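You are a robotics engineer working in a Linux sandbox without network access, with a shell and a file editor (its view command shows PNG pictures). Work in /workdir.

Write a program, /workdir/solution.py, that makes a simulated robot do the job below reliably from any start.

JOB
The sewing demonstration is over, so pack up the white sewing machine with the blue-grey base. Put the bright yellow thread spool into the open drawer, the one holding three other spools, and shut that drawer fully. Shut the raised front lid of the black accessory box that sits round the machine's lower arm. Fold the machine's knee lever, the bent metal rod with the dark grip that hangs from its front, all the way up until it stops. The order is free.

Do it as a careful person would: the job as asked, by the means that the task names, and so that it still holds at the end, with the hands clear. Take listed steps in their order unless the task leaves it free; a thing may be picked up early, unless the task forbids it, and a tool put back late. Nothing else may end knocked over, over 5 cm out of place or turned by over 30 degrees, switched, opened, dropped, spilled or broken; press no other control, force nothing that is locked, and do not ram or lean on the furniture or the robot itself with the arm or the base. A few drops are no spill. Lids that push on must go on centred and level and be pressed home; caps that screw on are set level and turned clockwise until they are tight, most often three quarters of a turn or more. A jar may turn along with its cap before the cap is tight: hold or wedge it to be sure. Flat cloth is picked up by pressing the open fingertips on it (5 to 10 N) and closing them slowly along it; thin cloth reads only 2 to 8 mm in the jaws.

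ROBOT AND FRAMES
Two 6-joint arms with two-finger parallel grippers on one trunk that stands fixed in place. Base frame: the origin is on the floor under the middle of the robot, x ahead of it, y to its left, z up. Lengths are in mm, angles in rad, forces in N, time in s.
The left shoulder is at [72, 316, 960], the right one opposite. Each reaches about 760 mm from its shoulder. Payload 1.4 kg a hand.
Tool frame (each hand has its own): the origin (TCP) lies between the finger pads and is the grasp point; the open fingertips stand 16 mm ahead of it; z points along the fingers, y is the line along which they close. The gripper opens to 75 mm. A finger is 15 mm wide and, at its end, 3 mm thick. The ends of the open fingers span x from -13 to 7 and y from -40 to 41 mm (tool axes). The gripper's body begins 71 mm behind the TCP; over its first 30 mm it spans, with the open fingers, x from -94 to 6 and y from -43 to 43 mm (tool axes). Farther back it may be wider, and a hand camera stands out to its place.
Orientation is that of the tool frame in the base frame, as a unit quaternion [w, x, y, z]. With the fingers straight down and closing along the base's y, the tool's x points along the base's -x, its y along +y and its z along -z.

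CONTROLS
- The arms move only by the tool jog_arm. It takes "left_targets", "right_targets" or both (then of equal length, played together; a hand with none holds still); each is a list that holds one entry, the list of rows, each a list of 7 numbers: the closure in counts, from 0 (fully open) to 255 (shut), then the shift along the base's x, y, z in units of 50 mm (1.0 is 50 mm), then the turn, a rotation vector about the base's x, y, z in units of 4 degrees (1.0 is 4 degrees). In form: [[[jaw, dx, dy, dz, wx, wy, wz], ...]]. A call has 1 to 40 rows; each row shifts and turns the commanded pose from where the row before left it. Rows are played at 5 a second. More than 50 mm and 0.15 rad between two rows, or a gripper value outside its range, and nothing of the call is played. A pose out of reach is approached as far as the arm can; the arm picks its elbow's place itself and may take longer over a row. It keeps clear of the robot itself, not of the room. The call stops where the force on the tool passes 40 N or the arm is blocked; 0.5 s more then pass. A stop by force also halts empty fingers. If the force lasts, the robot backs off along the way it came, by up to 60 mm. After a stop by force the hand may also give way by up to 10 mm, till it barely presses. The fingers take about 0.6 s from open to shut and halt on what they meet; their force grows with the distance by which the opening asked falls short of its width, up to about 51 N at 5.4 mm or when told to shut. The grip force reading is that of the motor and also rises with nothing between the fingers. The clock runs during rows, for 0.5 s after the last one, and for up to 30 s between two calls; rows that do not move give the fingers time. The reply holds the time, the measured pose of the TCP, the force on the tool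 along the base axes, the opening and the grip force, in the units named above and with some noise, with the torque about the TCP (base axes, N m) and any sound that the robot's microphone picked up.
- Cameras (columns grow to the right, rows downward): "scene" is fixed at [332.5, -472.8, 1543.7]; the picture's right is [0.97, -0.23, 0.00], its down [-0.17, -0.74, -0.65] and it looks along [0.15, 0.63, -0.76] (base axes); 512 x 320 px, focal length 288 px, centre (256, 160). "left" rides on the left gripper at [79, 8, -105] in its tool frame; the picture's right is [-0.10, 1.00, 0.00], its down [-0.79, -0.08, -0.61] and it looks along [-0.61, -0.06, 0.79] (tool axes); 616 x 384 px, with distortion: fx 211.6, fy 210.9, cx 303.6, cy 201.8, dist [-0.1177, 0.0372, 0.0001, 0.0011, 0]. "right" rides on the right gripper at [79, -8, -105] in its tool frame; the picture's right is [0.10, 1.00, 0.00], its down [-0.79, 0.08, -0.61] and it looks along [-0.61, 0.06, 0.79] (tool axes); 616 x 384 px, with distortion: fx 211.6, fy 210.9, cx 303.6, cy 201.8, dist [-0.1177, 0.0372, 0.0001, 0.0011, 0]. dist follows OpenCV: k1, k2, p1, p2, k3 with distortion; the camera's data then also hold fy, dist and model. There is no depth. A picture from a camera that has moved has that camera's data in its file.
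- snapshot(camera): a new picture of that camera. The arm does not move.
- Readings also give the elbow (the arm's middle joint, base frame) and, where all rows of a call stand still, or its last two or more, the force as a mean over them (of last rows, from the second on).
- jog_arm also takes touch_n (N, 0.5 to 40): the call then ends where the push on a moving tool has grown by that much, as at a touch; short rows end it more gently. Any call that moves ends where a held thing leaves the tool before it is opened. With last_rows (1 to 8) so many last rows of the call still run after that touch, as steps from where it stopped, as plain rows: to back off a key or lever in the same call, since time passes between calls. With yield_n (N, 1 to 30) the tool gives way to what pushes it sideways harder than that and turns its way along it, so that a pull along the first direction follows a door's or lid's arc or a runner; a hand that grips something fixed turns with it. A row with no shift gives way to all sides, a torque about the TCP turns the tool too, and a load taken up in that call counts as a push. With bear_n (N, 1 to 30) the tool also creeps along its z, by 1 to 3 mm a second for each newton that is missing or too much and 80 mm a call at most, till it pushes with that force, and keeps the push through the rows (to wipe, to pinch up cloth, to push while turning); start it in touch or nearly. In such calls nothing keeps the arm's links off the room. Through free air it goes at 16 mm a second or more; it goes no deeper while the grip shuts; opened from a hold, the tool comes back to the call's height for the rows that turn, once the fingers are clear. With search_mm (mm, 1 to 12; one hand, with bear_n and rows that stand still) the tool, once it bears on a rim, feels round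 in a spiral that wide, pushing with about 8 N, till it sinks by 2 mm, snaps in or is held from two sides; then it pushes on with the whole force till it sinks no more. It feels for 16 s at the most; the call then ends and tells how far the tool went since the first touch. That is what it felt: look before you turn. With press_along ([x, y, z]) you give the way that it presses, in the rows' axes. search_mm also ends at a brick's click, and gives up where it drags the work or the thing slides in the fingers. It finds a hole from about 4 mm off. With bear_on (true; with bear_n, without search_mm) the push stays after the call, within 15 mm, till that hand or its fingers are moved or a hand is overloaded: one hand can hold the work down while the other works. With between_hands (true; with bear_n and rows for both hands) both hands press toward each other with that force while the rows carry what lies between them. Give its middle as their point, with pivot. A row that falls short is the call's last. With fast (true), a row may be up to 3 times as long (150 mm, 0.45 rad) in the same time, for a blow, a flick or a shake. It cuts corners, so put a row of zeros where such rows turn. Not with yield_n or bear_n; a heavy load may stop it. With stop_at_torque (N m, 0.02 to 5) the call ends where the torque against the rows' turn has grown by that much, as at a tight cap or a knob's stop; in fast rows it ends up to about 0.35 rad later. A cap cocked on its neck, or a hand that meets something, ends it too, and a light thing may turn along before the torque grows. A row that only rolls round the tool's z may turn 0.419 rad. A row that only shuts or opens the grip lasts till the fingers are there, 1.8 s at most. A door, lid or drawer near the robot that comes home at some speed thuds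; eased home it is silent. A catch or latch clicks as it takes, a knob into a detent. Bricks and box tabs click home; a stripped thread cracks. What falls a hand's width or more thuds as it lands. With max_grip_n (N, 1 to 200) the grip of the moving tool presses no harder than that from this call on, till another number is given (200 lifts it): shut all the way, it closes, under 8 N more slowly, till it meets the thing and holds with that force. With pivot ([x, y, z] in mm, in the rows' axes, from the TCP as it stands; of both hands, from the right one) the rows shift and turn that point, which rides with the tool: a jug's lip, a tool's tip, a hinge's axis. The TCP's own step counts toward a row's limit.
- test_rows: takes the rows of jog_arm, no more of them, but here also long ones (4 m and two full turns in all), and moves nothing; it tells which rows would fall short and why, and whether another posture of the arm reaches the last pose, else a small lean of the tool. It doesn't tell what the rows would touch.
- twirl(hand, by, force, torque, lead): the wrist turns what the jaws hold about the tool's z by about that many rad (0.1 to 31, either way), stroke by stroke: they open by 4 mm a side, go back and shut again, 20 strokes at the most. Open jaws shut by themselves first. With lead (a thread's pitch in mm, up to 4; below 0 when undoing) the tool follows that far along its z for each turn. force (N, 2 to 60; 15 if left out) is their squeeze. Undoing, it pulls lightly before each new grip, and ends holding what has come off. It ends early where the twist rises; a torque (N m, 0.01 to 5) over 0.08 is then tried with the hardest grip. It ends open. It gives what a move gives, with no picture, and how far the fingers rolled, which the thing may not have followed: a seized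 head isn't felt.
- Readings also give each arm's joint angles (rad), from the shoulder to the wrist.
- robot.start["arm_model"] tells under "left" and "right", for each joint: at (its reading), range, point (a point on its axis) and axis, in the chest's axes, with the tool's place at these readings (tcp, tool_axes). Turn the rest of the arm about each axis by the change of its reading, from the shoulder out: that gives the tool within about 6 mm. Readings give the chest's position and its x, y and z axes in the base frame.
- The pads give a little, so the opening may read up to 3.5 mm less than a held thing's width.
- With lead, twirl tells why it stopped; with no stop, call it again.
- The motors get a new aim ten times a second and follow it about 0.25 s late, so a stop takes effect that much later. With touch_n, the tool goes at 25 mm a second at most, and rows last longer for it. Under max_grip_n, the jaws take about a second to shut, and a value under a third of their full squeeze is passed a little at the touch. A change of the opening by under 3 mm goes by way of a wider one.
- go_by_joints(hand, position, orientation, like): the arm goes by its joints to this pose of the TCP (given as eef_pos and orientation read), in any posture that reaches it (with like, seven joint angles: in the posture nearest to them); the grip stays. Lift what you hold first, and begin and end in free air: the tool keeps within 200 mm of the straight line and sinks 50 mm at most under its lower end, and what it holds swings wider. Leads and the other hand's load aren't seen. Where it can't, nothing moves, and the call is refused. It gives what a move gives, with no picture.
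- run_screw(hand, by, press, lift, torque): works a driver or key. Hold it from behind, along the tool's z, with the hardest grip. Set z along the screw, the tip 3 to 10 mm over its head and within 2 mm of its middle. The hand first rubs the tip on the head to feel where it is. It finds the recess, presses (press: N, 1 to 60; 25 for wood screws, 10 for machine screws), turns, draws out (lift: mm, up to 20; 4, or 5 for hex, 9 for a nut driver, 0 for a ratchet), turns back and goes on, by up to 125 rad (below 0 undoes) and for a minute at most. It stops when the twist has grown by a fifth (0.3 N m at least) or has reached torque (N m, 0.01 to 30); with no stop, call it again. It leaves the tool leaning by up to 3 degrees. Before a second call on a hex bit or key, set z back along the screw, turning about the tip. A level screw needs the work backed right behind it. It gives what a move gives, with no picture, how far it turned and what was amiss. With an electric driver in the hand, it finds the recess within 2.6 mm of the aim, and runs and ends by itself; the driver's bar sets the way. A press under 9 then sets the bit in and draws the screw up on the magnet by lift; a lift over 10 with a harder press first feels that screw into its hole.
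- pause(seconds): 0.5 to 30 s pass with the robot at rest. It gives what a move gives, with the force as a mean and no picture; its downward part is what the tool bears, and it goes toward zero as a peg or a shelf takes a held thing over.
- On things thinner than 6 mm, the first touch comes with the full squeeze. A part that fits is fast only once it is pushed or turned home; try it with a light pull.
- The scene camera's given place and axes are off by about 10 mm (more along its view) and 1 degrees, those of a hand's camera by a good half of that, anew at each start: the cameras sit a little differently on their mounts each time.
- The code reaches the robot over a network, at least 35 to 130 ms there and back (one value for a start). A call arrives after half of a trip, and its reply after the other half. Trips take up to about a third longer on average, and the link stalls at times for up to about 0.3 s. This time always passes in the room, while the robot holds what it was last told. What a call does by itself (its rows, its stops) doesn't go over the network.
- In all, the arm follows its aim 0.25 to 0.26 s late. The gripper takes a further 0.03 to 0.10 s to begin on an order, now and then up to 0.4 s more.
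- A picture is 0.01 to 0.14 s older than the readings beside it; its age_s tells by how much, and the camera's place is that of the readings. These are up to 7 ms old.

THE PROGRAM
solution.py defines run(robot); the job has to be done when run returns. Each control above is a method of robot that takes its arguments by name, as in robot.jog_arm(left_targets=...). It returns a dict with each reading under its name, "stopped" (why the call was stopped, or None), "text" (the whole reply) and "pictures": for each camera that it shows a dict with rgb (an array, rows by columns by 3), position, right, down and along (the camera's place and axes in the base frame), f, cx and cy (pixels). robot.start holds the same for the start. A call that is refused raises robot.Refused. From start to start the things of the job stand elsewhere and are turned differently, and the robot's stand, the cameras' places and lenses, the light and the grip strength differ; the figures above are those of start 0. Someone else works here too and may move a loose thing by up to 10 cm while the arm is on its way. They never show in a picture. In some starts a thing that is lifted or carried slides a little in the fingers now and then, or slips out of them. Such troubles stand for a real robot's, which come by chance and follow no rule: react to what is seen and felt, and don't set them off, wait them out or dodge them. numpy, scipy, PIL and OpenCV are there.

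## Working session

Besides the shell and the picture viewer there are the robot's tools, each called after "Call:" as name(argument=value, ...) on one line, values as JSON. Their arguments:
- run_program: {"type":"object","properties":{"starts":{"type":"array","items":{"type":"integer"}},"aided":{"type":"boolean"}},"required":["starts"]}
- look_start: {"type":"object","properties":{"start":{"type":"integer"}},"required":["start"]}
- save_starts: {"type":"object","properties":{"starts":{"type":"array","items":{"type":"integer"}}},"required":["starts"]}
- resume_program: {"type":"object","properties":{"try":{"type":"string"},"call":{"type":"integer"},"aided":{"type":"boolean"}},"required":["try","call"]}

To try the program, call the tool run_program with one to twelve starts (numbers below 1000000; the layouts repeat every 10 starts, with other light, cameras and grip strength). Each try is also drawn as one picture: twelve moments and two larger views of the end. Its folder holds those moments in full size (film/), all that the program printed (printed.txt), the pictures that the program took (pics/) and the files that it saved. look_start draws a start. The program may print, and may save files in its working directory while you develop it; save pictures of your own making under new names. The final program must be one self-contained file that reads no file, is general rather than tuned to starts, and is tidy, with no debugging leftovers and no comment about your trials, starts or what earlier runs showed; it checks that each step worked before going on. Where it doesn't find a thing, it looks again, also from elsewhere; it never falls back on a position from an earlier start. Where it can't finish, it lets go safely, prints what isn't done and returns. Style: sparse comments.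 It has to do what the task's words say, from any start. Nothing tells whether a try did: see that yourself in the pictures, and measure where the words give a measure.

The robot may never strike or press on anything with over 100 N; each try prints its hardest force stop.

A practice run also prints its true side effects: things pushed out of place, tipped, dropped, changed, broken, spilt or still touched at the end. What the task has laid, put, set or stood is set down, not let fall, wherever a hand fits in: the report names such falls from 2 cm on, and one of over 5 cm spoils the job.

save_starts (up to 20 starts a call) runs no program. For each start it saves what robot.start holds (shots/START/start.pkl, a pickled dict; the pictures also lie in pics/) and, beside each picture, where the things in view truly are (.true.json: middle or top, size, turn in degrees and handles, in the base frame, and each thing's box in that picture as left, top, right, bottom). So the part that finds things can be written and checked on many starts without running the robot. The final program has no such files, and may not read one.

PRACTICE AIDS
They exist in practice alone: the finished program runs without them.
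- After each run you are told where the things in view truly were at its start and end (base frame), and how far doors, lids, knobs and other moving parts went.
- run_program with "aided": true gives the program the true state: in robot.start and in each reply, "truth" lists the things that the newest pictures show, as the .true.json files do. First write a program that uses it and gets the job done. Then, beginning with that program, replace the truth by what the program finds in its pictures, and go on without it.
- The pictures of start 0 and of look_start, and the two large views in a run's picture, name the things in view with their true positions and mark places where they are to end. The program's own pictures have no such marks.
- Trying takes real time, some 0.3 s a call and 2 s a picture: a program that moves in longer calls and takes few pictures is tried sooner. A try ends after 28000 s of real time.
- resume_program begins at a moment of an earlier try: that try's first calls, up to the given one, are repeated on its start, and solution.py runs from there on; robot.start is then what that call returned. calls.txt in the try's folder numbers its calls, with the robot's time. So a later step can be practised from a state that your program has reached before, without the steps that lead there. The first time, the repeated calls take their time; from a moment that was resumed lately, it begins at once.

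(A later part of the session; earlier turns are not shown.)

Call:
run_program(starts=[5000,5001,5002,5003,5004,5005,5006,5007,5008,5009], aided=false)

```text
start 5000: the program ran to its end; ended at 382 s after 190 calls; force stops 0; side effects: none; picture: runs/021_start5000/film.png
truly, at the start (base frame, mm): thread spool middle [436.0, 347.0, 833.0], turned 179.0 degrees; notions drawer top [523.0, 213.0, 634.0], turned -45.0 degrees; notions drawer middle [520.0, 210.0, 665.0], slid to 150.0 (shut 0.0, open 270.0); accessory box front lid middle [548.0, 268.0, 875.0], turned to 100.0 degrees (shut 0.0, open 100.0); folding knee lever arm middle [688.0, 91.0, 851.0], turned to -0.0 degrees (shut 0.0, open 80.0); blind stitch box lid middle [162.0, 664.0, 917.0], turned -45.0 degrees; buttonhole kit box lid middle [138.0, 685.0, 864.0], turned -45.0 degrees; lamp holder middle [317.0, 659.0, 850.0], turned -45.0 degrees; safety glasses middle [389.0, 565.0, 818.0], turned -142.0 degrees; needle bar middle [284.0, 796.0, 942.0], slid to 0.1 (shut -2.0, open 27.0); wrench socket middle [438.0, 631.0, 824.0], turned -45.0 degrees; wrench socket middle [452.0, 616.0, 824.0], turned -45.0 degrees; leather offcut middle [481.0, 431.0, 812.0], turned -45.0 degrees; wrench socket middle [464.0, 628.0, 824.0], turned -45.0 degrees; wrench socket middle [476.0, 640.0, 824.0], turned -45.0 degrees; socket holder middle [467.0, 660.0, 812.0], turned -45.0 degrees
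truly, at the end (base frame, mm): notions drawer middle [626.0, 316.0, 665.0], slid to -0.0 (shut 0.0, open 270.0); accessory box front lid middle [568.0, 287.0, 863.0], turned to -0.0 degrees (shut 0.0, open 100.0); folding knee lever arm middle [713.0, 116.0, 893.0], turned to 80.0 degrees (shut 0.0, open 80.0); thread tension dial middle [550.0, 384.0, 1045.0], turned to 90.0 degrees (shut 0.0, open 180.0); clamp lamp shade middle [439.0, 486.0, 1264.0], turned to 0.0 degrees (shut -30.0, open 30.0); needle bar middle [582.0, 353.0, 953.0], slid to 0.1 (shut -2.0, open 28.0); leather offcut middle [481.0, 431.0, 812.0], turned -45.0 degrees; leather patch middle [483.0, 430.0, 809.0], turned -45.0 degrees; presser foot middle [589.0, 361.0, 918.0], slid to -0.0 (shut 0.0, open 12.0); safety glasses middle [389.0, 565.0, 818.0], turned -142.0 degrees; blind stitch box lid middle [162.0, 664.0, 917.0], turned -45.0 degrees; bobbin cover lid middle [618.0, 317.0, 889.0], turned to -0.0 degrees (shut 0.0, open 110.0); stitch width slider middle [646.0, 209.0, 1033.0], slid to 0.0 (shut 0.0, open 62.0); accessory box middle [608.0, 327.0, 842.0], turned -45.0 degrees; lamp holder middle [317.0, 659.0, 850.0], turned -45.0 degrees; accessory box rear lid middle [648.0, 367.0, 863.0], turned to -0.0 degrees (shut 0.0, open 100.0)
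truly, parts that move: notions drawer slides from 0 (shut) to 270 (open) mm: 150 at the start, -0 to 263.9 on the way, -0 at the end; accessory box front lid turns from 0 (shut) to 100 (open) degrees: 100 at the start, -0 to 100 on the way, -0 at the end; folding knee lever arm turns from 0 (shut) to 80 (open) degrees: -0 at the start, -0 to 80 on the way, 80 at the end; needle bar slides from -2 (shut) to 27 (open) mm: 0.1 at the start, 0.1 to 0.1 on the way, 0.1 at the end; thread take-up lever slides from -2 (shut) to 30 (open) mm: 0.1 at the start, 0.1 to 0.1 on the way, 0.1 at the end; thread tension dial turns from 0 (shut) to 180 (open) degrees: 90 at the start, 90 to 90 on the way, 90 at the end; clamp lamp shade turns from -30 (shut) to 30 (open) degrees: 0 at the start, 0 to 0 on the way, 0 at the end; needle bar slides from -2 (shut) to 28 (open) mm: 0.1 at the start, 0.1 to 0.1 on the way, 0.1 at the end

start 5001: the program ran to its end; ended at 408 s after 201 calls; force stops 0; side effects: none; picture: runs/021_start5001/film.png
truly, at the start (base frame, mm): thread spool middle [743.0, 10.0, 833.0], turned 0.0 degrees; notions drawer top [720.0, -219.0, 634.0], turned -90.0 degrees; notions drawer middle [716.0, -219.0, 665.0], slid to 150.0 (shut 0.0, open 270.0); accessory box front lid middle [777.0, -199.0, 875.0], turned to 100.0 degrees (shut 0.0, open 100.0); folding knee lever arm middle [751.0, -422.0, 851.0], turned to -0.0 degrees (shut 0.0, open 80.0); knee lever middle [606.0, -422.0, 657.0], turned to -0.0 degrees (shut 0.0, open 12.0); pencil middle [620.0, -230.0, 638.0], turned -87.0 degrees; blind stitch box middle [784.0, 355.0, 912.0], turned -90.0 degrees; button thread spool middle [710.0, -262.0, 656.0], turned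 -90.0 degrees; blind stitch box lid middle [784.0, 355.0, 917.0], turned -90.0 degrees; tape measure middle [670.0, -130.0, 667.0], turned -80.0 degrees; button thread spool middle [700.0, -210.0, 656.0], turned -90.0 degrees; buttonhole kit box lid middle [782.0, 387.0, 864.0], turned -90.0 degrees; buttonhole kit box middle [782.0, 387.0, 859.0], turned -90.0 degrees; button thread spool middle [720.0, -314.0, 656.0], turned -90.0 degrees; full bobbin middle [804.0, -159.0, 835.0], turned -90.0 degrees
truly, at the end (base frame, mm): thread spool middle [894.0, -203.0, 659.0], turned 9.0 degrees; notions drawer top [870.0, -219.0, 634.0], turned -90.0 degrees; notions drawer middle [866.0, -219.0, 665.0], slid to -0.0 (shut 0.0, open 270.0); accessory box front lid middle [805.0, -199.0, 863.0], turned to -0.0 degrees (shut 0.0, open 100.0); folding knee lever arm middle [788.0, -422.0, 893.0], turned to 80.0 degrees (shut 0.0, open 80.0); knee lever middle [572.0, -423.0, 1001.0], turned to -0.0 degrees (shut 0.0, open 12.0)
truly, parts that move: notions drawer slides from 0 (shut) to 270 (open) mm: 150 at the start, -0 to 249.2 on the way, -0 at the end; accessory box front lid turns from 0 (shut) to 100 (open) degrees: 100 at the start, -0 to 100 on the way, -0 at the end; folding knee lever arm turns from 0 (shut) to 80 (open) degrees: -0 at the start, -0 to 80 on the way, 80 at the end; knee lever turns from 0 (shut) to 12 (open) degrees: -0 at the start, -0 to -0 on the way, -0 at the end; stitch width slider slides from 0 (shut) to 62 (open) mm: 0 at the start, 0 to 0 on the way, 0 at the end; hand wheel turns from 0 (shut) to 360 (open) degrees: 0 at the start, 0 to 0 on the way, 0 at the end; bobbin cover lid turns from 0 (shut) to 110 (open) degrees: -0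 at the start, -0 to -0 on the way, -0 at the end; needle bar slides from -2 (shut) to 28 (open) mm: 0.1 at the start, 0.1 to 0.1 on the way, 0.1 at the end

start 5002: the program ran to its end; ended at 429 s after 202 calls; force stops 0; side effects: none; picture: runs/021_start5002/film.png
truly, at the start (base frame, mm): thread spool middle [699.0, 173.0, 833.0], turned 154.0 degrees; notions drawer top [670.0, 31.0, 634.0], turned -90.0 degrees; notions drawer middle [666.0, 31.0, 665.0], slid to 150.0 (shut 0.0, open 270.0); accessory box front lid middle [727.0, 51.0, 875.0], turned to 100.0 degrees (shut 0.0, open 100.0); folding knee lever arm middle [701.0, -172.0, 851.0], turned to -0.0 degrees (shut 0.0, open 80.0); knee lever middle [556.0, -172.0, 657.0], turned to -0.0 degrees (shut 0.0, open 12.0); leather strap middle [580.0, -565.0, 801.0], turned -86.0 degrees; repair ticket middle [734.0, -385.0, 801.0], its own corners [[682.0, -353.0, 800.0], [687.0, -423.0, 800.0], [787.0, -416.0, 800.0], [782.0, -346.0, 800.0]], 100% lying open; tape measure middle [620.0, 120.0, 667.0], turned -80.0 degrees; leather strap middle [575.0, -625.0, 801.0], turned -95.0 degrees; leather offcut middle [795.0, 215.0, 812.0], turned -90.0 degrees; pencil middle [570.0, 20.0, 638.0], turned -87.0 degrees; leather patch middle [796.0, 213.0, 809.0], turned -90.0 degrees; full bobbin middle [754.0, 91.0, 835.0], turned -90.0 degrees; full bobbin middle [710.0, -578.0, 809.0], turned -90.0 degrees; leather tab middle [560.0, -685.0, 801.0], turned -83.0 degrees
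truly, at the end (base frame, mm): notions drawer middle [816.0, 31.0, 665.0], slid to -0.0 (shut 0.0, open 270.0); accessory box front lid middle [753.0, 52.0, 863.0], turned to -0.0 degrees (shut 0.0, open 100.0); folding knee lever arm middle [734.0, -171.0, 893.0], turned to 80.0 degrees (shut 0.0, open 80.0); knee lever middle [518.0, -170.0, 1001.0], turned to -0.0 degrees (shut 0.0, open 12.0)
truly, parts that move: notions drawer slides from 0 (shut) to 270 (open) mm: 150 at the start, -0 to 245.6 on the way, -0 at the end; accessory box front lid turns from 0 (shut) to 100 (open) degrees: 100 at the start, -0 to 100 on the way, -0 at the end; folding knee lever arm turns from 0 (shut) to 80 (open) degrees: -0 at the start, -0 to 80 on the way, 80 at the end; knee lever turns from 0 (shut) to 12 (open) degrees: -0 at the start, -0 to -0 on the way, -0 at the end; clutch knob turns from 0 (shut) to 60 (open) degrees: 0 at the start, 0 to 0 on the way, 0 at the end; hand wheel turns from 0 (shut) to 360 (open) degrees: 0 at the start, 0 to 0 on the way, 0 at the end; stitch length lever turns from 0 (shut) to 56 (open) degrees: 0 at the start, 0 to 0.1 on the way, 0.1 at the end; stitch width slider slides from 0 (shut) to 62 (open) mm: 0 at the start, 0 to 0 on the way, 0 at the end

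start 5003: the program ran to its end; ended at 371 s after 178 calls; force stops 0; side effects: none; picture: runs/021_start5003/film.png
truly, at the start (base frame, mm): thread spool middle [489.0, 297.0, 833.0], turned -54.0 degrees; notions drawer top [593.0, 142.0, 634.0], turned -45.0 degrees; notions drawer middle [590.0, 139.0, 665.0], slid to 150.0 (shut 0.0, open 270.0); accessory box front lid middle [619.0, 197.0, 875.0], turned to 100.0 degrees (shut 0.0, open 100.0); folding knee lever arm middle [758.0, 20.0, 851.0], turned to -0.0 degrees (shut 0.0, open 80.0); blind stitch box lid middle [233.0, 593.0, 917.0], turned -45.0 degrees; buttonhole kit box lid middle [209.0, 614.0, 864.0], turned -45.0 degrees; lamp holder middle [387.0, 588.0, 850.0], turned -45.0 degrees; needle bar middle [355.0, 725.0, 942.0], slid to 0.1 (shut -2.0, open 27.0); safety glasses middle [460.0, 494.0, 818.0], turned -142.0 degrees; wrench socket middle [495.0, 574.0, 824.0], turned -45.0 degrees; divided tub middle [74.0, 781.0, 872.0], turned -45.0 degrees; wrench socket middle [509.0, 560.0, 824.0], turned -45.0 degrees; wrench socket middle [506.0, 586.0, 824.0], turned -45.0 degrees; sealed foot pack middle [441.0, 750.0, 891.0], turned -45.0 degrees; hemmer foot middle [259.0, 827.0, 875.0], turned -45.0 degrees
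truly, at the end (base frame, mm): notions drawer middle [696.0, 245.0, 665.0], slid to -0.0 (shut 0.0, open 270.0); accessory box front lid middle [638.0, 218.0, 863.0], turned to -0.0 degrees (shut 0.0, open 100.0); folding knee lever arm middle [782.0, 46.0, 893.0], turned to 80.0 degrees (shut 0.0, open 80.0); blind stitch box lid middle [233.0, 593.0, 917.0], turned -45.0 degrees; buttonhole kit box lid middle [209.0, 614.0, 864.0], turned -45.0 degrees; lamp holder middle [387.0, 588.0, 850.0], turned -45.0 degrees; clamp lamp shade middle [510.0, 415.0, 1264.0], turned to 0.0 degrees (shut -30.0, open 30.0); safety glasses middle [460.0, 494.0, 818.0], turned -142.0 degrees; leather offcut middle [552.0, 361.0, 812.0], turned -45.0 degrees; thread tension dial middle [621.0, 315.0, 1045.0], turned to 90.0 degrees (shut 0.0, open 180.0); thread take-up lever middle [617.0, 262.0, 1061.0], slid to 0.1 (shut -2.0, open 30.0); leather patch middle [554.0, 360.0, 809.0], turned -45.0 degrees; clamp lamp upper arm middle [578.0, 573.0, 1258.0], turned to 0.0 degrees (shut -35.0, open 8.0); socket holder middle [538.0, 589.0, 812.0], turned -45.0 degrees; sealed foot pack middle [441.0, 750.0, 891.0], turned -45.0 degrees; needle bar middle [652.0, 284.0, 953.0], slid to 0.1 (shut -2.0, open 28.0)
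truly, parts that move: notions drawer slides from 0 (shut) to 270 (open) mm: 150 at the start, -0 to 262.8 on the way, -0 at the end; accessory box front lid turns from 0 (shut) to 100 (open) degrees: 100 at the start, -0 to 100 on the way, -0 at the end; folding knee lever arm turns from 0 (shut) to 80 (open) degrees: -0 at the start, -0 to 80 on the way, 80 at the end; needle bar slides from -2 (shut) to 27 (open) mm: 0.1 at the start, 0.1 to 0.1 on the way, 0.1 at the end; clamp lamp shade turns from -30 (shut) to 30 (open) degrees: 0 at the start, 0 to 0 on the way, 0 at the end; presser foot slides from 0 (shut) to 12 (open) mm: -0 at the start, -0 to -0 on the way, -0 at the end; bobbin cover lid turns from 0 (shut) to 110 (open) degrees: -0 at the start, -0 to -0 on the way, -0 at the end; stitch width slider slides from 0 (shut) to 62 (open) mm: 0 at the start, 0 to 0 on the way, 0 at the end

start 5004: the program ran to its end; ended at 408 s after 186 calls; force stops 0; side effects: none; picture: runs/021_start5004/film.png
truly, at the start (base frame, mm): thread spool middle [556.0, 130.0, 833.0], turned 55.0 degrees; notions drawer middle [590.0, 68.0, 665.0], slid to 150.0 (shut 0.0, open 270.0); accessory box front lid middle [619.0, 126.0, 875.0], turned to 100.0 degrees (shut 0.0, open 100.0); folding knee lever arm middle [758.0, -51.0, 851.0], turned to -0.0 degrees (shut 0.0, open 80.0); safety glasses middle [460.0, 423.0, 818.0], turned -142.0 degrees; lamp holder middle [387.0, 518.0, 850.0], turned -45.0 degrees; leather offcut middle [552.0, 290.0, 812.0], turned -45.0 degrees; blind stitch box lid middle [233.0, 523.0, 917.0], turned -45.0 degrees; leather patch middle [554.0, 289.0, 809.0], turned -45.0 degrees; buttonhole kit box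 lid middle [209.0, 544.0, 864.0], turned -45.0 degrees; wrench socket middle [495.0, 503.0, 824.0], turned -45.0 degrees; wrench socket middle [509.0, 489.0, 824.0], turned -45.0 degrees; wrench socket middle [506.0, 515.0, 824.0], turned -45.0 degrees; wrench socket middle [521.0, 501.0, 824.0], turned -45.0 degrees; wrench socket middle [518.0, 527.0, 824.0], turned -45.0 degrees; wrench socket middle [532.0, 512.0, 824.0], turned -45.0 degrees
truly, at the end (base frame, mm): notions drawer middle [696.0, 175.0, 665.0], slid to -0.0 (shut 0.0, open 270.0); accessory box front lid middle [640.0, 144.0, 863.0], turned to -0.0 degrees (shut 0.0, open 100.0); folding knee lever arm middle [784.0, -25.0, 893.0], turned to 80.0 degrees (shut 0.0, open 80.0); blind stitch box lid middle [233.0, 523.0, 917.0], turned -45.0 degrees; buttonhole kit box lid middle [209.0, 544.0, 864.0], turned -45.0 degrees; buttonhole kit box middle [209.0, 544.0, 859.0], turned -45.0 degrees; needle bar middle [355.0, 655.0, 942.0], slid to 0.1 (shut -2.0, open 27.0); lamp holder middle [387.0, 518.0, 850.0], turned -45.0 degrees; safety glasses middle [460.0, 423.0, 818.0], turned -142.0 degrees; sealed foot pack middle [441.0, 679.0, 891.0], turned -45.0 degrees; divided tub middle [74.0, 711.0, 872.0], turned -45.0 degrees; hemmer foot middle [259.0, 757.0, 875.0], turned -45.0 degrees; clamp lamp shade middle [510.0, 344.0, 1264.0], turned to 0.0 degrees (shut -30.0, open 30.0); small parts bag middle [276.0, 774.0, 880.0]; open polythene bag middle [461.0, 697.0, 890.0]; wrench socket middle [523.0, 475.0, 824.0], turned -45.0 degrees
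truly, parts that move: notions drawer slides from 0 (shut) to 270 (open) mm: 150 at the start, -0 to 259.7 on the way, -0 at the end; accessory box front lid turns from 0 (shut) to 100 (open) degrees: 100 at the start, -0 to 100 on the way, -0 at the end; folding knee lever arm turns from 0 (shut) to 80 (open) degrees: -0 at the start, -0 to 80 on the way, 80 at the end; knee lever turns from 0 (shut) to 12 (open) degrees: -0 at the start, -0 to 0.1 on the way, -0 at the end; clamp lamp shade turns from -30 (shut) to 30 (open) degrees: 0 at the start, 0 to 0 on the way, 0 at the end; stitch width slider slides from 0 (shut) to 62 (open) mm: 0 at the start, 0 to 0 on the way, 0 at the end; needle bar slides from -2 (shut) to 28 (open) mm: 0.1 at the start, 0.1 to 0.1 on the way, 0.1 at the end; presser foot slides from 0 (shut) to 12 (open) mm: -0 at the start, -0 to -0 on the way, -0 at the end

start 5005: the program ran to its end; ended at 370 s after 178 calls; force stops 0; side effects: none; picture: runs/021_start5005/film.png
truly, at the start (base frame, mm): thread spool middle [753.0, 12.0, 833.0], turned -90.0 degrees; notions drawer top [720.0, -219.0, 634.0], turned -90.0 degrees; notions drawer middle [716.0, -219.0, 665.0], slid to 150.0 (shut 0.0, open 270.0); accessory box front lid middle [777.0, -199.0, 875.0], turned to 100.0 degrees (shut 0.0, open 100.0); folding knee lever arm middle [751.0, -422.0, 851.0], turned to -0.0 degrees (shut 0.0, open 80.0); knee lever middle [606.0, -422.0, 657.0], turned to -0.0 degrees (shut 0.0, open 12.0); pencil middle [620.0, -230.0, 638.0], turned -87.0 degrees; tape measure middle [670.0, -130.0, 667.0], turned -80.0 degrees; button thread spool middle [710.0, -262.0, 656.0], turned -90.0 degrees; button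 thread spool middle [700.0, -210.0, 656.0], turned -90.0 degrees; blind stitch box middle [784.0, 355.0, 912.0], turned -90.0 degrees; blind stitch box lid middle [784.0, 355.0, 917.0], turned -90.0 degrees; buttonhole kit box lid middle [782.0, 387.0, 864.0], turned -90.0 degrees; button thread spool middle [720.0, -314.0, 656.0], turned -90.0 degrees; buttonhole kit box middle [782.0, 387.0, 859.0], turned -90.0 degrees; full bobbin middle [804.0, -209.0, 836.0], turned -90.0 degrees
truly, at the end (base frame, mm): thread spool middle [902.0, -209.0, 659.0], turned -89.0 degrees; notions drawer middle [866.0, -219.0, 665.0], slid to -0.0 (shut 0.0, open 270.0); accessory box front lid middle [805.0, -199.0, 863.0], turned to -0.0 degrees (shut 0.0, open 100.0); folding knee lever arm middle [787.0, -422.0, 893.0], turned to 80.0 degrees (shut 0.0, open 80.0); knee lever middle [571.0, -422.0, 1001.0], turned to -0.0 degrees (shut 0.0, open 12.0)
truly, parts that move: notions drawer slides from 0 (shut) to 270 (open) mm: 150 at the start, -0 to 246.4 on the way, -0 at the end; accessory box front lid turns from 0 (shut) to 100 (open) degrees: 100 at the start, -0 to 100 on the way, -0 at the end; folding knee lever arm turns from 0 (shut) to 80 (open) degrees: -0 at the start, -0 to 80 on the way, 80 at the end; knee lever turns from 0 (shut) to 12 (open) degrees: -0 at the start, -0 to -0 on the way, -0 at the end; stitch width slider slides from 0 (shut) to 62 (open) mm: 0 at the start, 0 to 0 on the way, 0 at the end; hand wheel turns from 0 (shut) to 360 (open) degrees: 0 at the start, 0 to 0 on the way, 0 at the end; bobbin cover lid turns from 0 (shut) to 110 (open) degrees: -0 at the start, -0 to -0 on the way, -0 at the end; needle bar slides from -2 (shut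) to 28 (open) mm: 0.1 at the start, 0.1 to 0.1 on the way, 0.1 at the end

start 5006: the program ran to its end; ended at 378 s after 193 calls; force stops 0; side effects: none; picture: runs/021_start5006/film.png
truly, at the start (base frame, mm): thread spool middle [489.0, 347.0, 833.0], turned -178.0 degrees; notions drawer middle [590.0, 210.0, 665.0], slid to 150.0 (shut 0.0, open 270.0); accessory box front lid middle [619.0, 268.0, 875.0], turned to 100.0 degrees (shut 0.0, open 100.0); folding knee lever arm middle [758.0, 91.0, 851.0], turned to -0.0 degrees (shut 0.0, open 80.0); blind stitch box middle [233.0, 664.0, 912.0], turned -45.0 degrees; blind stitch box lid middle [233.0, 664.0, 917.0], turned -45.0 degrees; buttonhole kit box lid middle [209.0, 685.0, 864.0], turned -45.0 degrees; lamp holder middle [387.0, 659.0, 850.0], turned -45.0 degrees; safety glasses middle [460.0, 565.0, 818.0], turned -142.0 degrees; leather offcut middle [552.0, 431.0, 812.0], turned -45.0 degrees; divided tub middle [74.0, 852.0, 872.0], turned -45.0 degrees; leather patch middle [554.0, 430.0, 809.0], turned -45.0 degrees; socket holder middle [538.0, 660.0, 812.0], turned -45.0 degrees; sealed foot pack middle [441.0, 820.0, 891.0], turned -45.0 degrees; wrench socket middle [553.0, 703.0, 824.0], turned -45.0 degrees; small parts bag middle [276.0, 916.0, 880.0]
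truly, at the end (base frame, mm): notions drawer middle [696.0, 316.0, 665.0], slid to -0.0 (shut 0.0, open 270.0); accessory box front lid middle [638.0, 287.0, 863.0], turned to -0.0 degrees (shut 0.0, open 100.0); folding knee lever arm middle [783.0, 116.0, 893.0], turned to 80.0 degrees (shut 0.0, open 80.0); blind stitch box lid middle [233.0, 664.0, 917.0], turned -45.0 degrees; clamp lamp shade middle [510.0, 486.0, 1264.0], turned to 0.0 degrees (shut -30.0, open 30.0); buttonhole kit box lid middle [209.0, 685.0, 864.0], turned -45.0 degrees; thread tension dial middle [621.0, 384.0, 1045.0], turned to 90.0 degrees (shut 0.0, open 180.0); safety glasses middle [460.0, 565.0, 818.0], turned -142.0 degrees; thread take-up lever middle [617.0, 331.0, 1061.0], slid to 0.1 (shut -2.0, open 30.0); lamp holder middle [387.0, 659.0, 850.0], turned -45.0 degrees; leather offcut middle [552.0, 431.0, 812.0], turned -45.0 degrees; leather patch middle [554.0, 430.0, 809.0], turned -45.0 degrees; needle bar middle [652.0, 352.0, 953.0], slid to 0.1 (shut -2.0, open 28.0); presser foot middle [660.0, 361.0, 918.0], slid to -0.0 (shut 0.0, open 12.0)
truly, parts that move: notions drawer slides from 0 (shut) to 270 (open) mm: 150 at the start, -0 to 263.6 on the way, -0 at the end; accessory box front lid turns from 0 (shut) to 100 (open) degrees: 100 at the start, -0 to 100 on the way, -0 at the end; folding knee lever arm turns from 0 (shut) to 80 (open) degrees: -0 at the start, -0 to 80 on the way, 80 at the end; clamp lamp shade turns from -30 (shut) to 30 (open) degrees: 0 at the start, 0 to 0 on the way, 0 at the end; presser foot slides from 0 (shut) to 12 (open) mm: -0 at the start, -0 to -0 on the way, -0 at the end; stitch width slider slides from 0 (shut) to 62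 (open) mm: 0 at the start, 0 to 0 on the way, 0 at the end; bobbin cover lid turns from 0 (shut) to 110 (open) degrees: -0 at the start, -0 to -0 on the way, -0 at the end; stitch length lever turns from 0 (shut) to 56 (open) degrees: 0 at the start, 0 to 0.1 on the way, 0.1 at the end

start 5007: the program ran to its end; ended at 386 s after 182 calls; force stops 0; side effects: none; picture: runs/021_start5007/film.png
truly, at the start (base frame, mm): thread spool middle [743.0, -17.0, 833.0], turned 107.0 degrees; notions drawer top [720.0, -219.0, 634.0], turned -90.0 degrees; notions drawer middle [716.0, -219.0, 665.0], slid to 150.0 (shut 0.0, open 270.0); accessory box front lid middle [777.0, -199.0, 875.0], turned to 100.0 degrees (shut 0.0, open 100.0); folding knee lever arm middle [751.0, -422.0, 851.0], turned to -0.0 degrees (shut 0.0, open 80.0); knee lever middle [606.0, -422.0, 657.0], turned to -0.0 degrees (shut 0.0, open 12.0); pencil middle [620.0, -230.0, 638.0], turned -87.0 degrees; tape measure middle [670.0, -130.0, 667.0], turned -80.0 degrees; button thread spool middle [710.0, -262.0, 656.0], turned -90.0 degrees; button thread spool middle [700.0, -210.0, 656.0], turned -90.0 degrees; blind stitch box middle [784.0, 355.0, 912.0], turned -90.0 degrees; blind stitch box lid middle [784.0, 355.0, 917.0], turned -90.0 degrees; buttonhole kit box lid middle [782.0, 387.0, 864.0], turned -90.0 degrees; button thread spool middle [720.0, -314.0, 656.0], turned -90.0 degrees; buttonhole kit box middle [782.0, 387.0, 859.0], turned -90.0 degrees; stitch width slider middle [804.0, -309.0, 1033.0], slid to 0.0 (shut 0.0, open 62.0)
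truly, at the end (base frame, mm): notions drawer middle [866.0, -219.0, 665.0], slid to -0.0 (shut 0.0, open 270.0); accessory box front lid middle [804.0, -199.0, 863.0], turned to -0.0 degrees (shut 0.0, open 100.0); folding knee lever arm middle [787.0, -422.0, 893.0], turned to 80.0 degrees (shut 0.0, open 80.0); knee lever middle [571.0, -423.0, 1001.0], turned to -0.0 degrees (shut 0.0, open 12.0)
truly, parts that move: notions drawer slides from 0 (shut) to 270 (open) mm: 150 at the start, -0 to 257.2 on the way, -0 at the end; accessory box front lid turns from 0 (shut) to 100 (open) degrees: 100 at the start, -0 to 100 on the way, -0 at the end; folding knee lever arm turns from 0 (shut) to 80 (open) degrees: -0 at the start, -0 to 80 on the way, 80 at the end; knee lever turns from 0 (shut) to 12 (open) degrees: -0 at the start, -0 to -0 on the way, -0 at the end; stitch width slider slides from 0 (shut) to 62 (open) mm: 0 at the start, 0 to 0 on the way, 0 at the end; stitch length lever turns from 0 (shut) to 56 (open) degrees: 0 at the start, 0 to 0.1 on the way, 0.1 at the end; hand wheel turns from 0 (shut) to 360 (open) degrees: 0 at the start, 0 to 0 on the way, 0 at the end; clutch knob turns from 0 (shut) to 60 (open) degrees: 0 at the start, 0 to 0 on the way, 0 at the end

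start 5008: the program ran to its end; ended at 363 s after 166 calls; force stops 0; side effects: none; picture: runs/021_start5008/film.png
truly, at the start (base frame, mm): thread spool middle [743.0, -54.0, 833.0], turned -17.0 degrees; notions drawer top [720.0, -219.0, 634.0], turned -90.0 degrees; notions drawer middle [716.0, -219.0, 665.0], slid to 150.0 (shut 0.0, open 270.0); accessory box front lid middle [777.0, -199.0, 875.0], turned to 100.0 degrees (shut 0.0, open 100.0); folding knee lever arm middle [751.0, -422.0, 851.0], turned to -0.0 degrees (shut 0.0, open 80.0); knee lever middle [606.0, -422.0, 657.0], turned to -0.0 degrees (shut 0.0, open 12.0); button thread spool middle [710.0, -262.0, 656.0], turned -90.0 degrees; blind stitch box middle [784.0, 355.0, 912.0], turned -90.0 degrees; button thread spool middle [700.0, -210.0, 656.0], turned -90.0 degrees; tape measure middle [670.0, -130.0, 667.0], turned -80.0 degrees; blind stitch box lid middle [784.0, 355.0, 917.0], turned -90.0 degrees; buttonhole kit box lid middle [782.0, 387.0, 864.0], turned -90.0 degrees; button thread spool middle [720.0, -314.0, 656.0], turned -90.0 degrees; buttonhole kit box middle [782.0, 387.0, 859.0], turned -90.0 degrees; stitch width slider middle [804.0, -309.0, 1033.0], slid to 0.0 (shut 0.0, open 62.0)
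truly, at the end (base frame, mm): thread spool middle [901.0, -186.0, 659.0], turned 11.0 degrees; notions drawer middle [866.0, -219.0, 665.0], slid to -0.0 (shut 0.0, open 270.0); accessory box front lid middle [804.0, -199.0, 863.0], turned to -0.0 degrees (shut 0.0, open 100.0); folding knee lever arm middle [786.0, -422.0, 893.0], turned to 80.0 degrees (shut 0.0, open 80.0); knee lever middle [570.0, -422.0, 1001.0], turned to -0.0 degrees (shut 0.0, open 12.0)
truly, parts that move: notions drawer slides from 0 (shut) to 270 (open) mm: 150 at the start, -0 to 247.9 on the way, -0 at the end; accessory box front lid turns from 0 (shut) to 100 (open) degrees: 100 at the start, -0 to 100 on the way, -0 at the end; folding knee lever arm turns from 0 (shut) to 80 (open) degrees: -0 at the start, -0 to 80 on the way, 80 at the end; knee lever turns from 0 (shut) to 12 (open) degrees: -0 at the start, -0 to -0 on the way, -0 at the end; stitch width slider slides from 0 (shut) to 62 (open) mm: 0 at the start, 0 to 0 on the way, 0 at the end; stitch length lever turns from 0 (shut) to 56 (open) degrees: 0 at the start, 0 to 0.1 on the way, 0.1 at the end; hand wheel turns from 0 (shut) to 360 (open) degrees: 0 at the start, 0 to 0 on the way, 0 at the end; clutch knob turns from 0 (shut) to 60 (open) degrees: 0 at the start, 0 to 0 on the way, 0 at the end

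start 5009: the program ran to its end; ended at 442 s after 221 calls; force stops 0; side effects: none; picture: runs/021_start5009/film.png
truly, at the start (base frame, mm): thread spool middle [689.0, 122.0, 833.0], turned -103.0 degrees; notions drawer top [670.0, 31.0, 634.0], turned -90.0 degrees; notions drawer middle [666.0, 31.0, 665.0], slid to 150.0 (shut 0.0, open 270.0); accessory box front lid middle [727.0, 51.0, 875.0], turned to 100.0 degrees (shut 0.0, open 100.0); folding knee lever arm middle [701.0, -172.0, 851.0], turned to -0.0 degrees (shut 0.0, open 80.0); knee lever middle [556.0, -172.0, 657.0], turned to -0.0 degrees (shut 0.0, open 12.0); leather strap middle [580.0, -565.0, 801.0], turned -86.0 degrees; repair ticket middle [734.0, -385.0, 801.0], its own corners [[682.0, -353.0, 800.0], [687.0, -423.0, 800.0], [787.0, -416.0, 800.0], [782.0, -346.0, 800.0]], 100% lying open; tape measure middle [620.0, 120.0, 667.0], turned -80.0 degrees; leather strap middle [575.0, -625.0, 801.0], turned -95.0 degrees; leather offcut middle [795.0, 215.0, 812.0], turned -90.0 degrees; leather patch middle [796.0, 213.0, 809.0], turned -90.0 degrees; full bobbin middle [710.0, -578.0, 809.0], turned -90.0 degrees; button thread spool middle [670.0, -64.0, 656.0], turned -90.0 degrees; leather tab middle [560.0, -685.0, 801.0], turned -83.0 degrees; button thread spool middle [650.0, 40.0, 656.0], turned -90.0 degrees
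truly, at the end (base frame, mm): notions drawer middle [816.0, 31.0, 665.0], slid to -0.0 (shut 0.0, open 270.0); accessory box front lid middle [753.0, 52.0, 863.0], turned to -0.0 degrees (shut 0.0, open 100.0); folding knee lever arm middle [734.0, -172.0, 893.0], turned to 80.0 degrees (shut 0.0, open 80.0); knee lever middle [518.0, -171.0, 1001.0], turned to -0.0 degrees (shut 0.0, open 12.0); leather strap middle [580.0, -565.0, 801.0], turned -86.0 degrees
truly, parts that move: notions drawer slides from 0 (shut) to 270 (open) mm: 150 at the start, -0 to 252.6 on the way, -0 at the end; accessory box front lid turns from 0 (shut) to 100 (open) degrees: 100 at the start, -0 to 100 on the way, -0 at the end; folding knee lever arm turns from 0 (shut) to 80 (open) degrees: -0 at the start, -0 to 80 on the way, 80 at the end; knee lever turns from 0 (shut) to 12 (open) degrees: -0 at the start, -0 to -0 on the way, -0 at the end; clutch knob turns from 0 (shut) to 60 (open) degrees: 0 at the start, 0 to 0 on the way, 0 at the end; hand wheel turns from 0 (shut) to 360 (open) degrees: 0 at the start, 0 to 0 on the way, 0 at the end; stitch length lever turns from 0 (shut) to 56 (open) degrees: 0 at the start, 0 to 0.1 on the way, 0.1 at the end; stitch width slider slides from 0 (shut) to 62 (open) mm: 0 at the start, 0 to 0 on the way, 0 at the end
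```

```bash
cd /workdir; cp solution.py dev/final_021.py; for d in runs/021_*; do echo "== $d: printed $(wc -c < $d/printed.txt) bytes; pics $(ls $d/pics/*.png | wc -l)"; cat $d/printed.txt; done; ls runs/021_start5000 runs/021_start5000/pics | head -80; grep -n snapshot runs/021_start5000/calls.txt | head -40; sed -n 1,5p runs/021_start5000/calls.txt | cut -c1-250
```

```text
== runs/021_start5000: printed 0 bytes; pics 23
== runs/021_start5001: printed 0 bytes; pics 23
== runs/021_start5002: printed 0 bytes; pics 28
== runs/021_start5003: printed 0 bytes; pics 23
== runs/021_start5004: printed 0 bytes; pics 27
== runs/021_start5005: printed 0 bytes; pics 23
== runs/021_start5006: printed 0 bytes; pics 23
== runs/021_start5007: printed 0 bytes; pics 23
== runs/021_start5008: printed 0 bytes; pics 23
== runs/021_start5009: printed 0 bytes; pics 29
runs/021_start5000:
calls.txt
film
film.png
pics
printed.txt
solution.py

runs/021_start5000/pics:
000_left.json
000_left.png
000_right.json
000_right.png
000_scene.json
000_scene.png
001_scene.json
001_scene.png
013_left.json
013_left.png
018_left.json
018_left.png
022_left.json
022_left.png
026_left.json
026_left.png
030_left.json
030_left.png
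048_left.json
048_left.png
053_left.json
053_left.png
059_left.json
059_left.png
062_left.json
062_left.png
067_left.json
067_left.png
079_left.json
079_left.png
083_left.json
083_left.png
130_left.json
130_left.png
136_left.json
136_left.png
174_left.json
174_left.png
179_left.json
179_left.png
199_left.json
199_left.png
203_left.json
203_left.png
227_left.json
227_left.png
1:1 0.1 s snapshot
10:10 18.8 s snapshot
14:14 24.3 s snapshot
17:17 29.8 s snapshot
20:20 34.5 s snapshot
23:23 40.9 s snapshot
36:36 70.6 s snapshot
40:40 83.9 s snapshot
44:44 93.3 s snapshot
47:47 97.0 s snapshot
51:51 101.9 s snapshot
61:61 116.2 s snapshot
64:64 124.6 s snapshot
104:104 190.7 s snapshot
108:108 203.2 s snapshot
142:142 265.5 s snapshot
146:146 276.1 s snapshot
164:164 307.2 s snapshot
168:168 319.9 s snapshot
189:189 377.6 s snapshot
1 0.1 s snapshot
2 3.9 s jog_arm
3 6.2 s jog_arm
4 7.1 s go_by_joints
5 10.8 s jog_arm
```

```bash
cd /workdir; cat > dev/mont_stow.py <<'E'
import sys, glob, cv2, numpy as np
tiles=[]
for d in sorted(glob.glob(f'runs/{sys.argv[1]}_*')):
    fs=[f for f in sorted(glob.glob(d+'/pics/*.png')) if 'scene' not in f]
    pick=None
    for f in fs:
        im=cv2.GaussianBlur(cv2.imread(f).astype(np.float32),(0,0),.7)+3
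        b,g,r=np.moveaxis(im,-1,0)
        if ((r>.95*g)&(r<1.5*g)&(g>35)&(b/g<.22)).sum()>150: pick=f
    im=cv2.imread(pick)[20:300,110:510].copy()
    cv2.putText(im,d[-4:]+' '+pick.split('/')[-1]+' (%d from end)'%(len(fs)-fs.index(pick)),(4,16),0,.5,(255,0,255),1)
    tiles.append(im)
while len(tiles)%4: tiles.append(tiles[0]*0)
cv2.imwrite(f'v/stow_{sys.argv[1]}.png',np.vstack([np.hstack(tiles[i:i+4]) for i in range(0,len(tiles),4)]))
E
python3 dev/mont_stow.py 021
```

```text
(no output)
```

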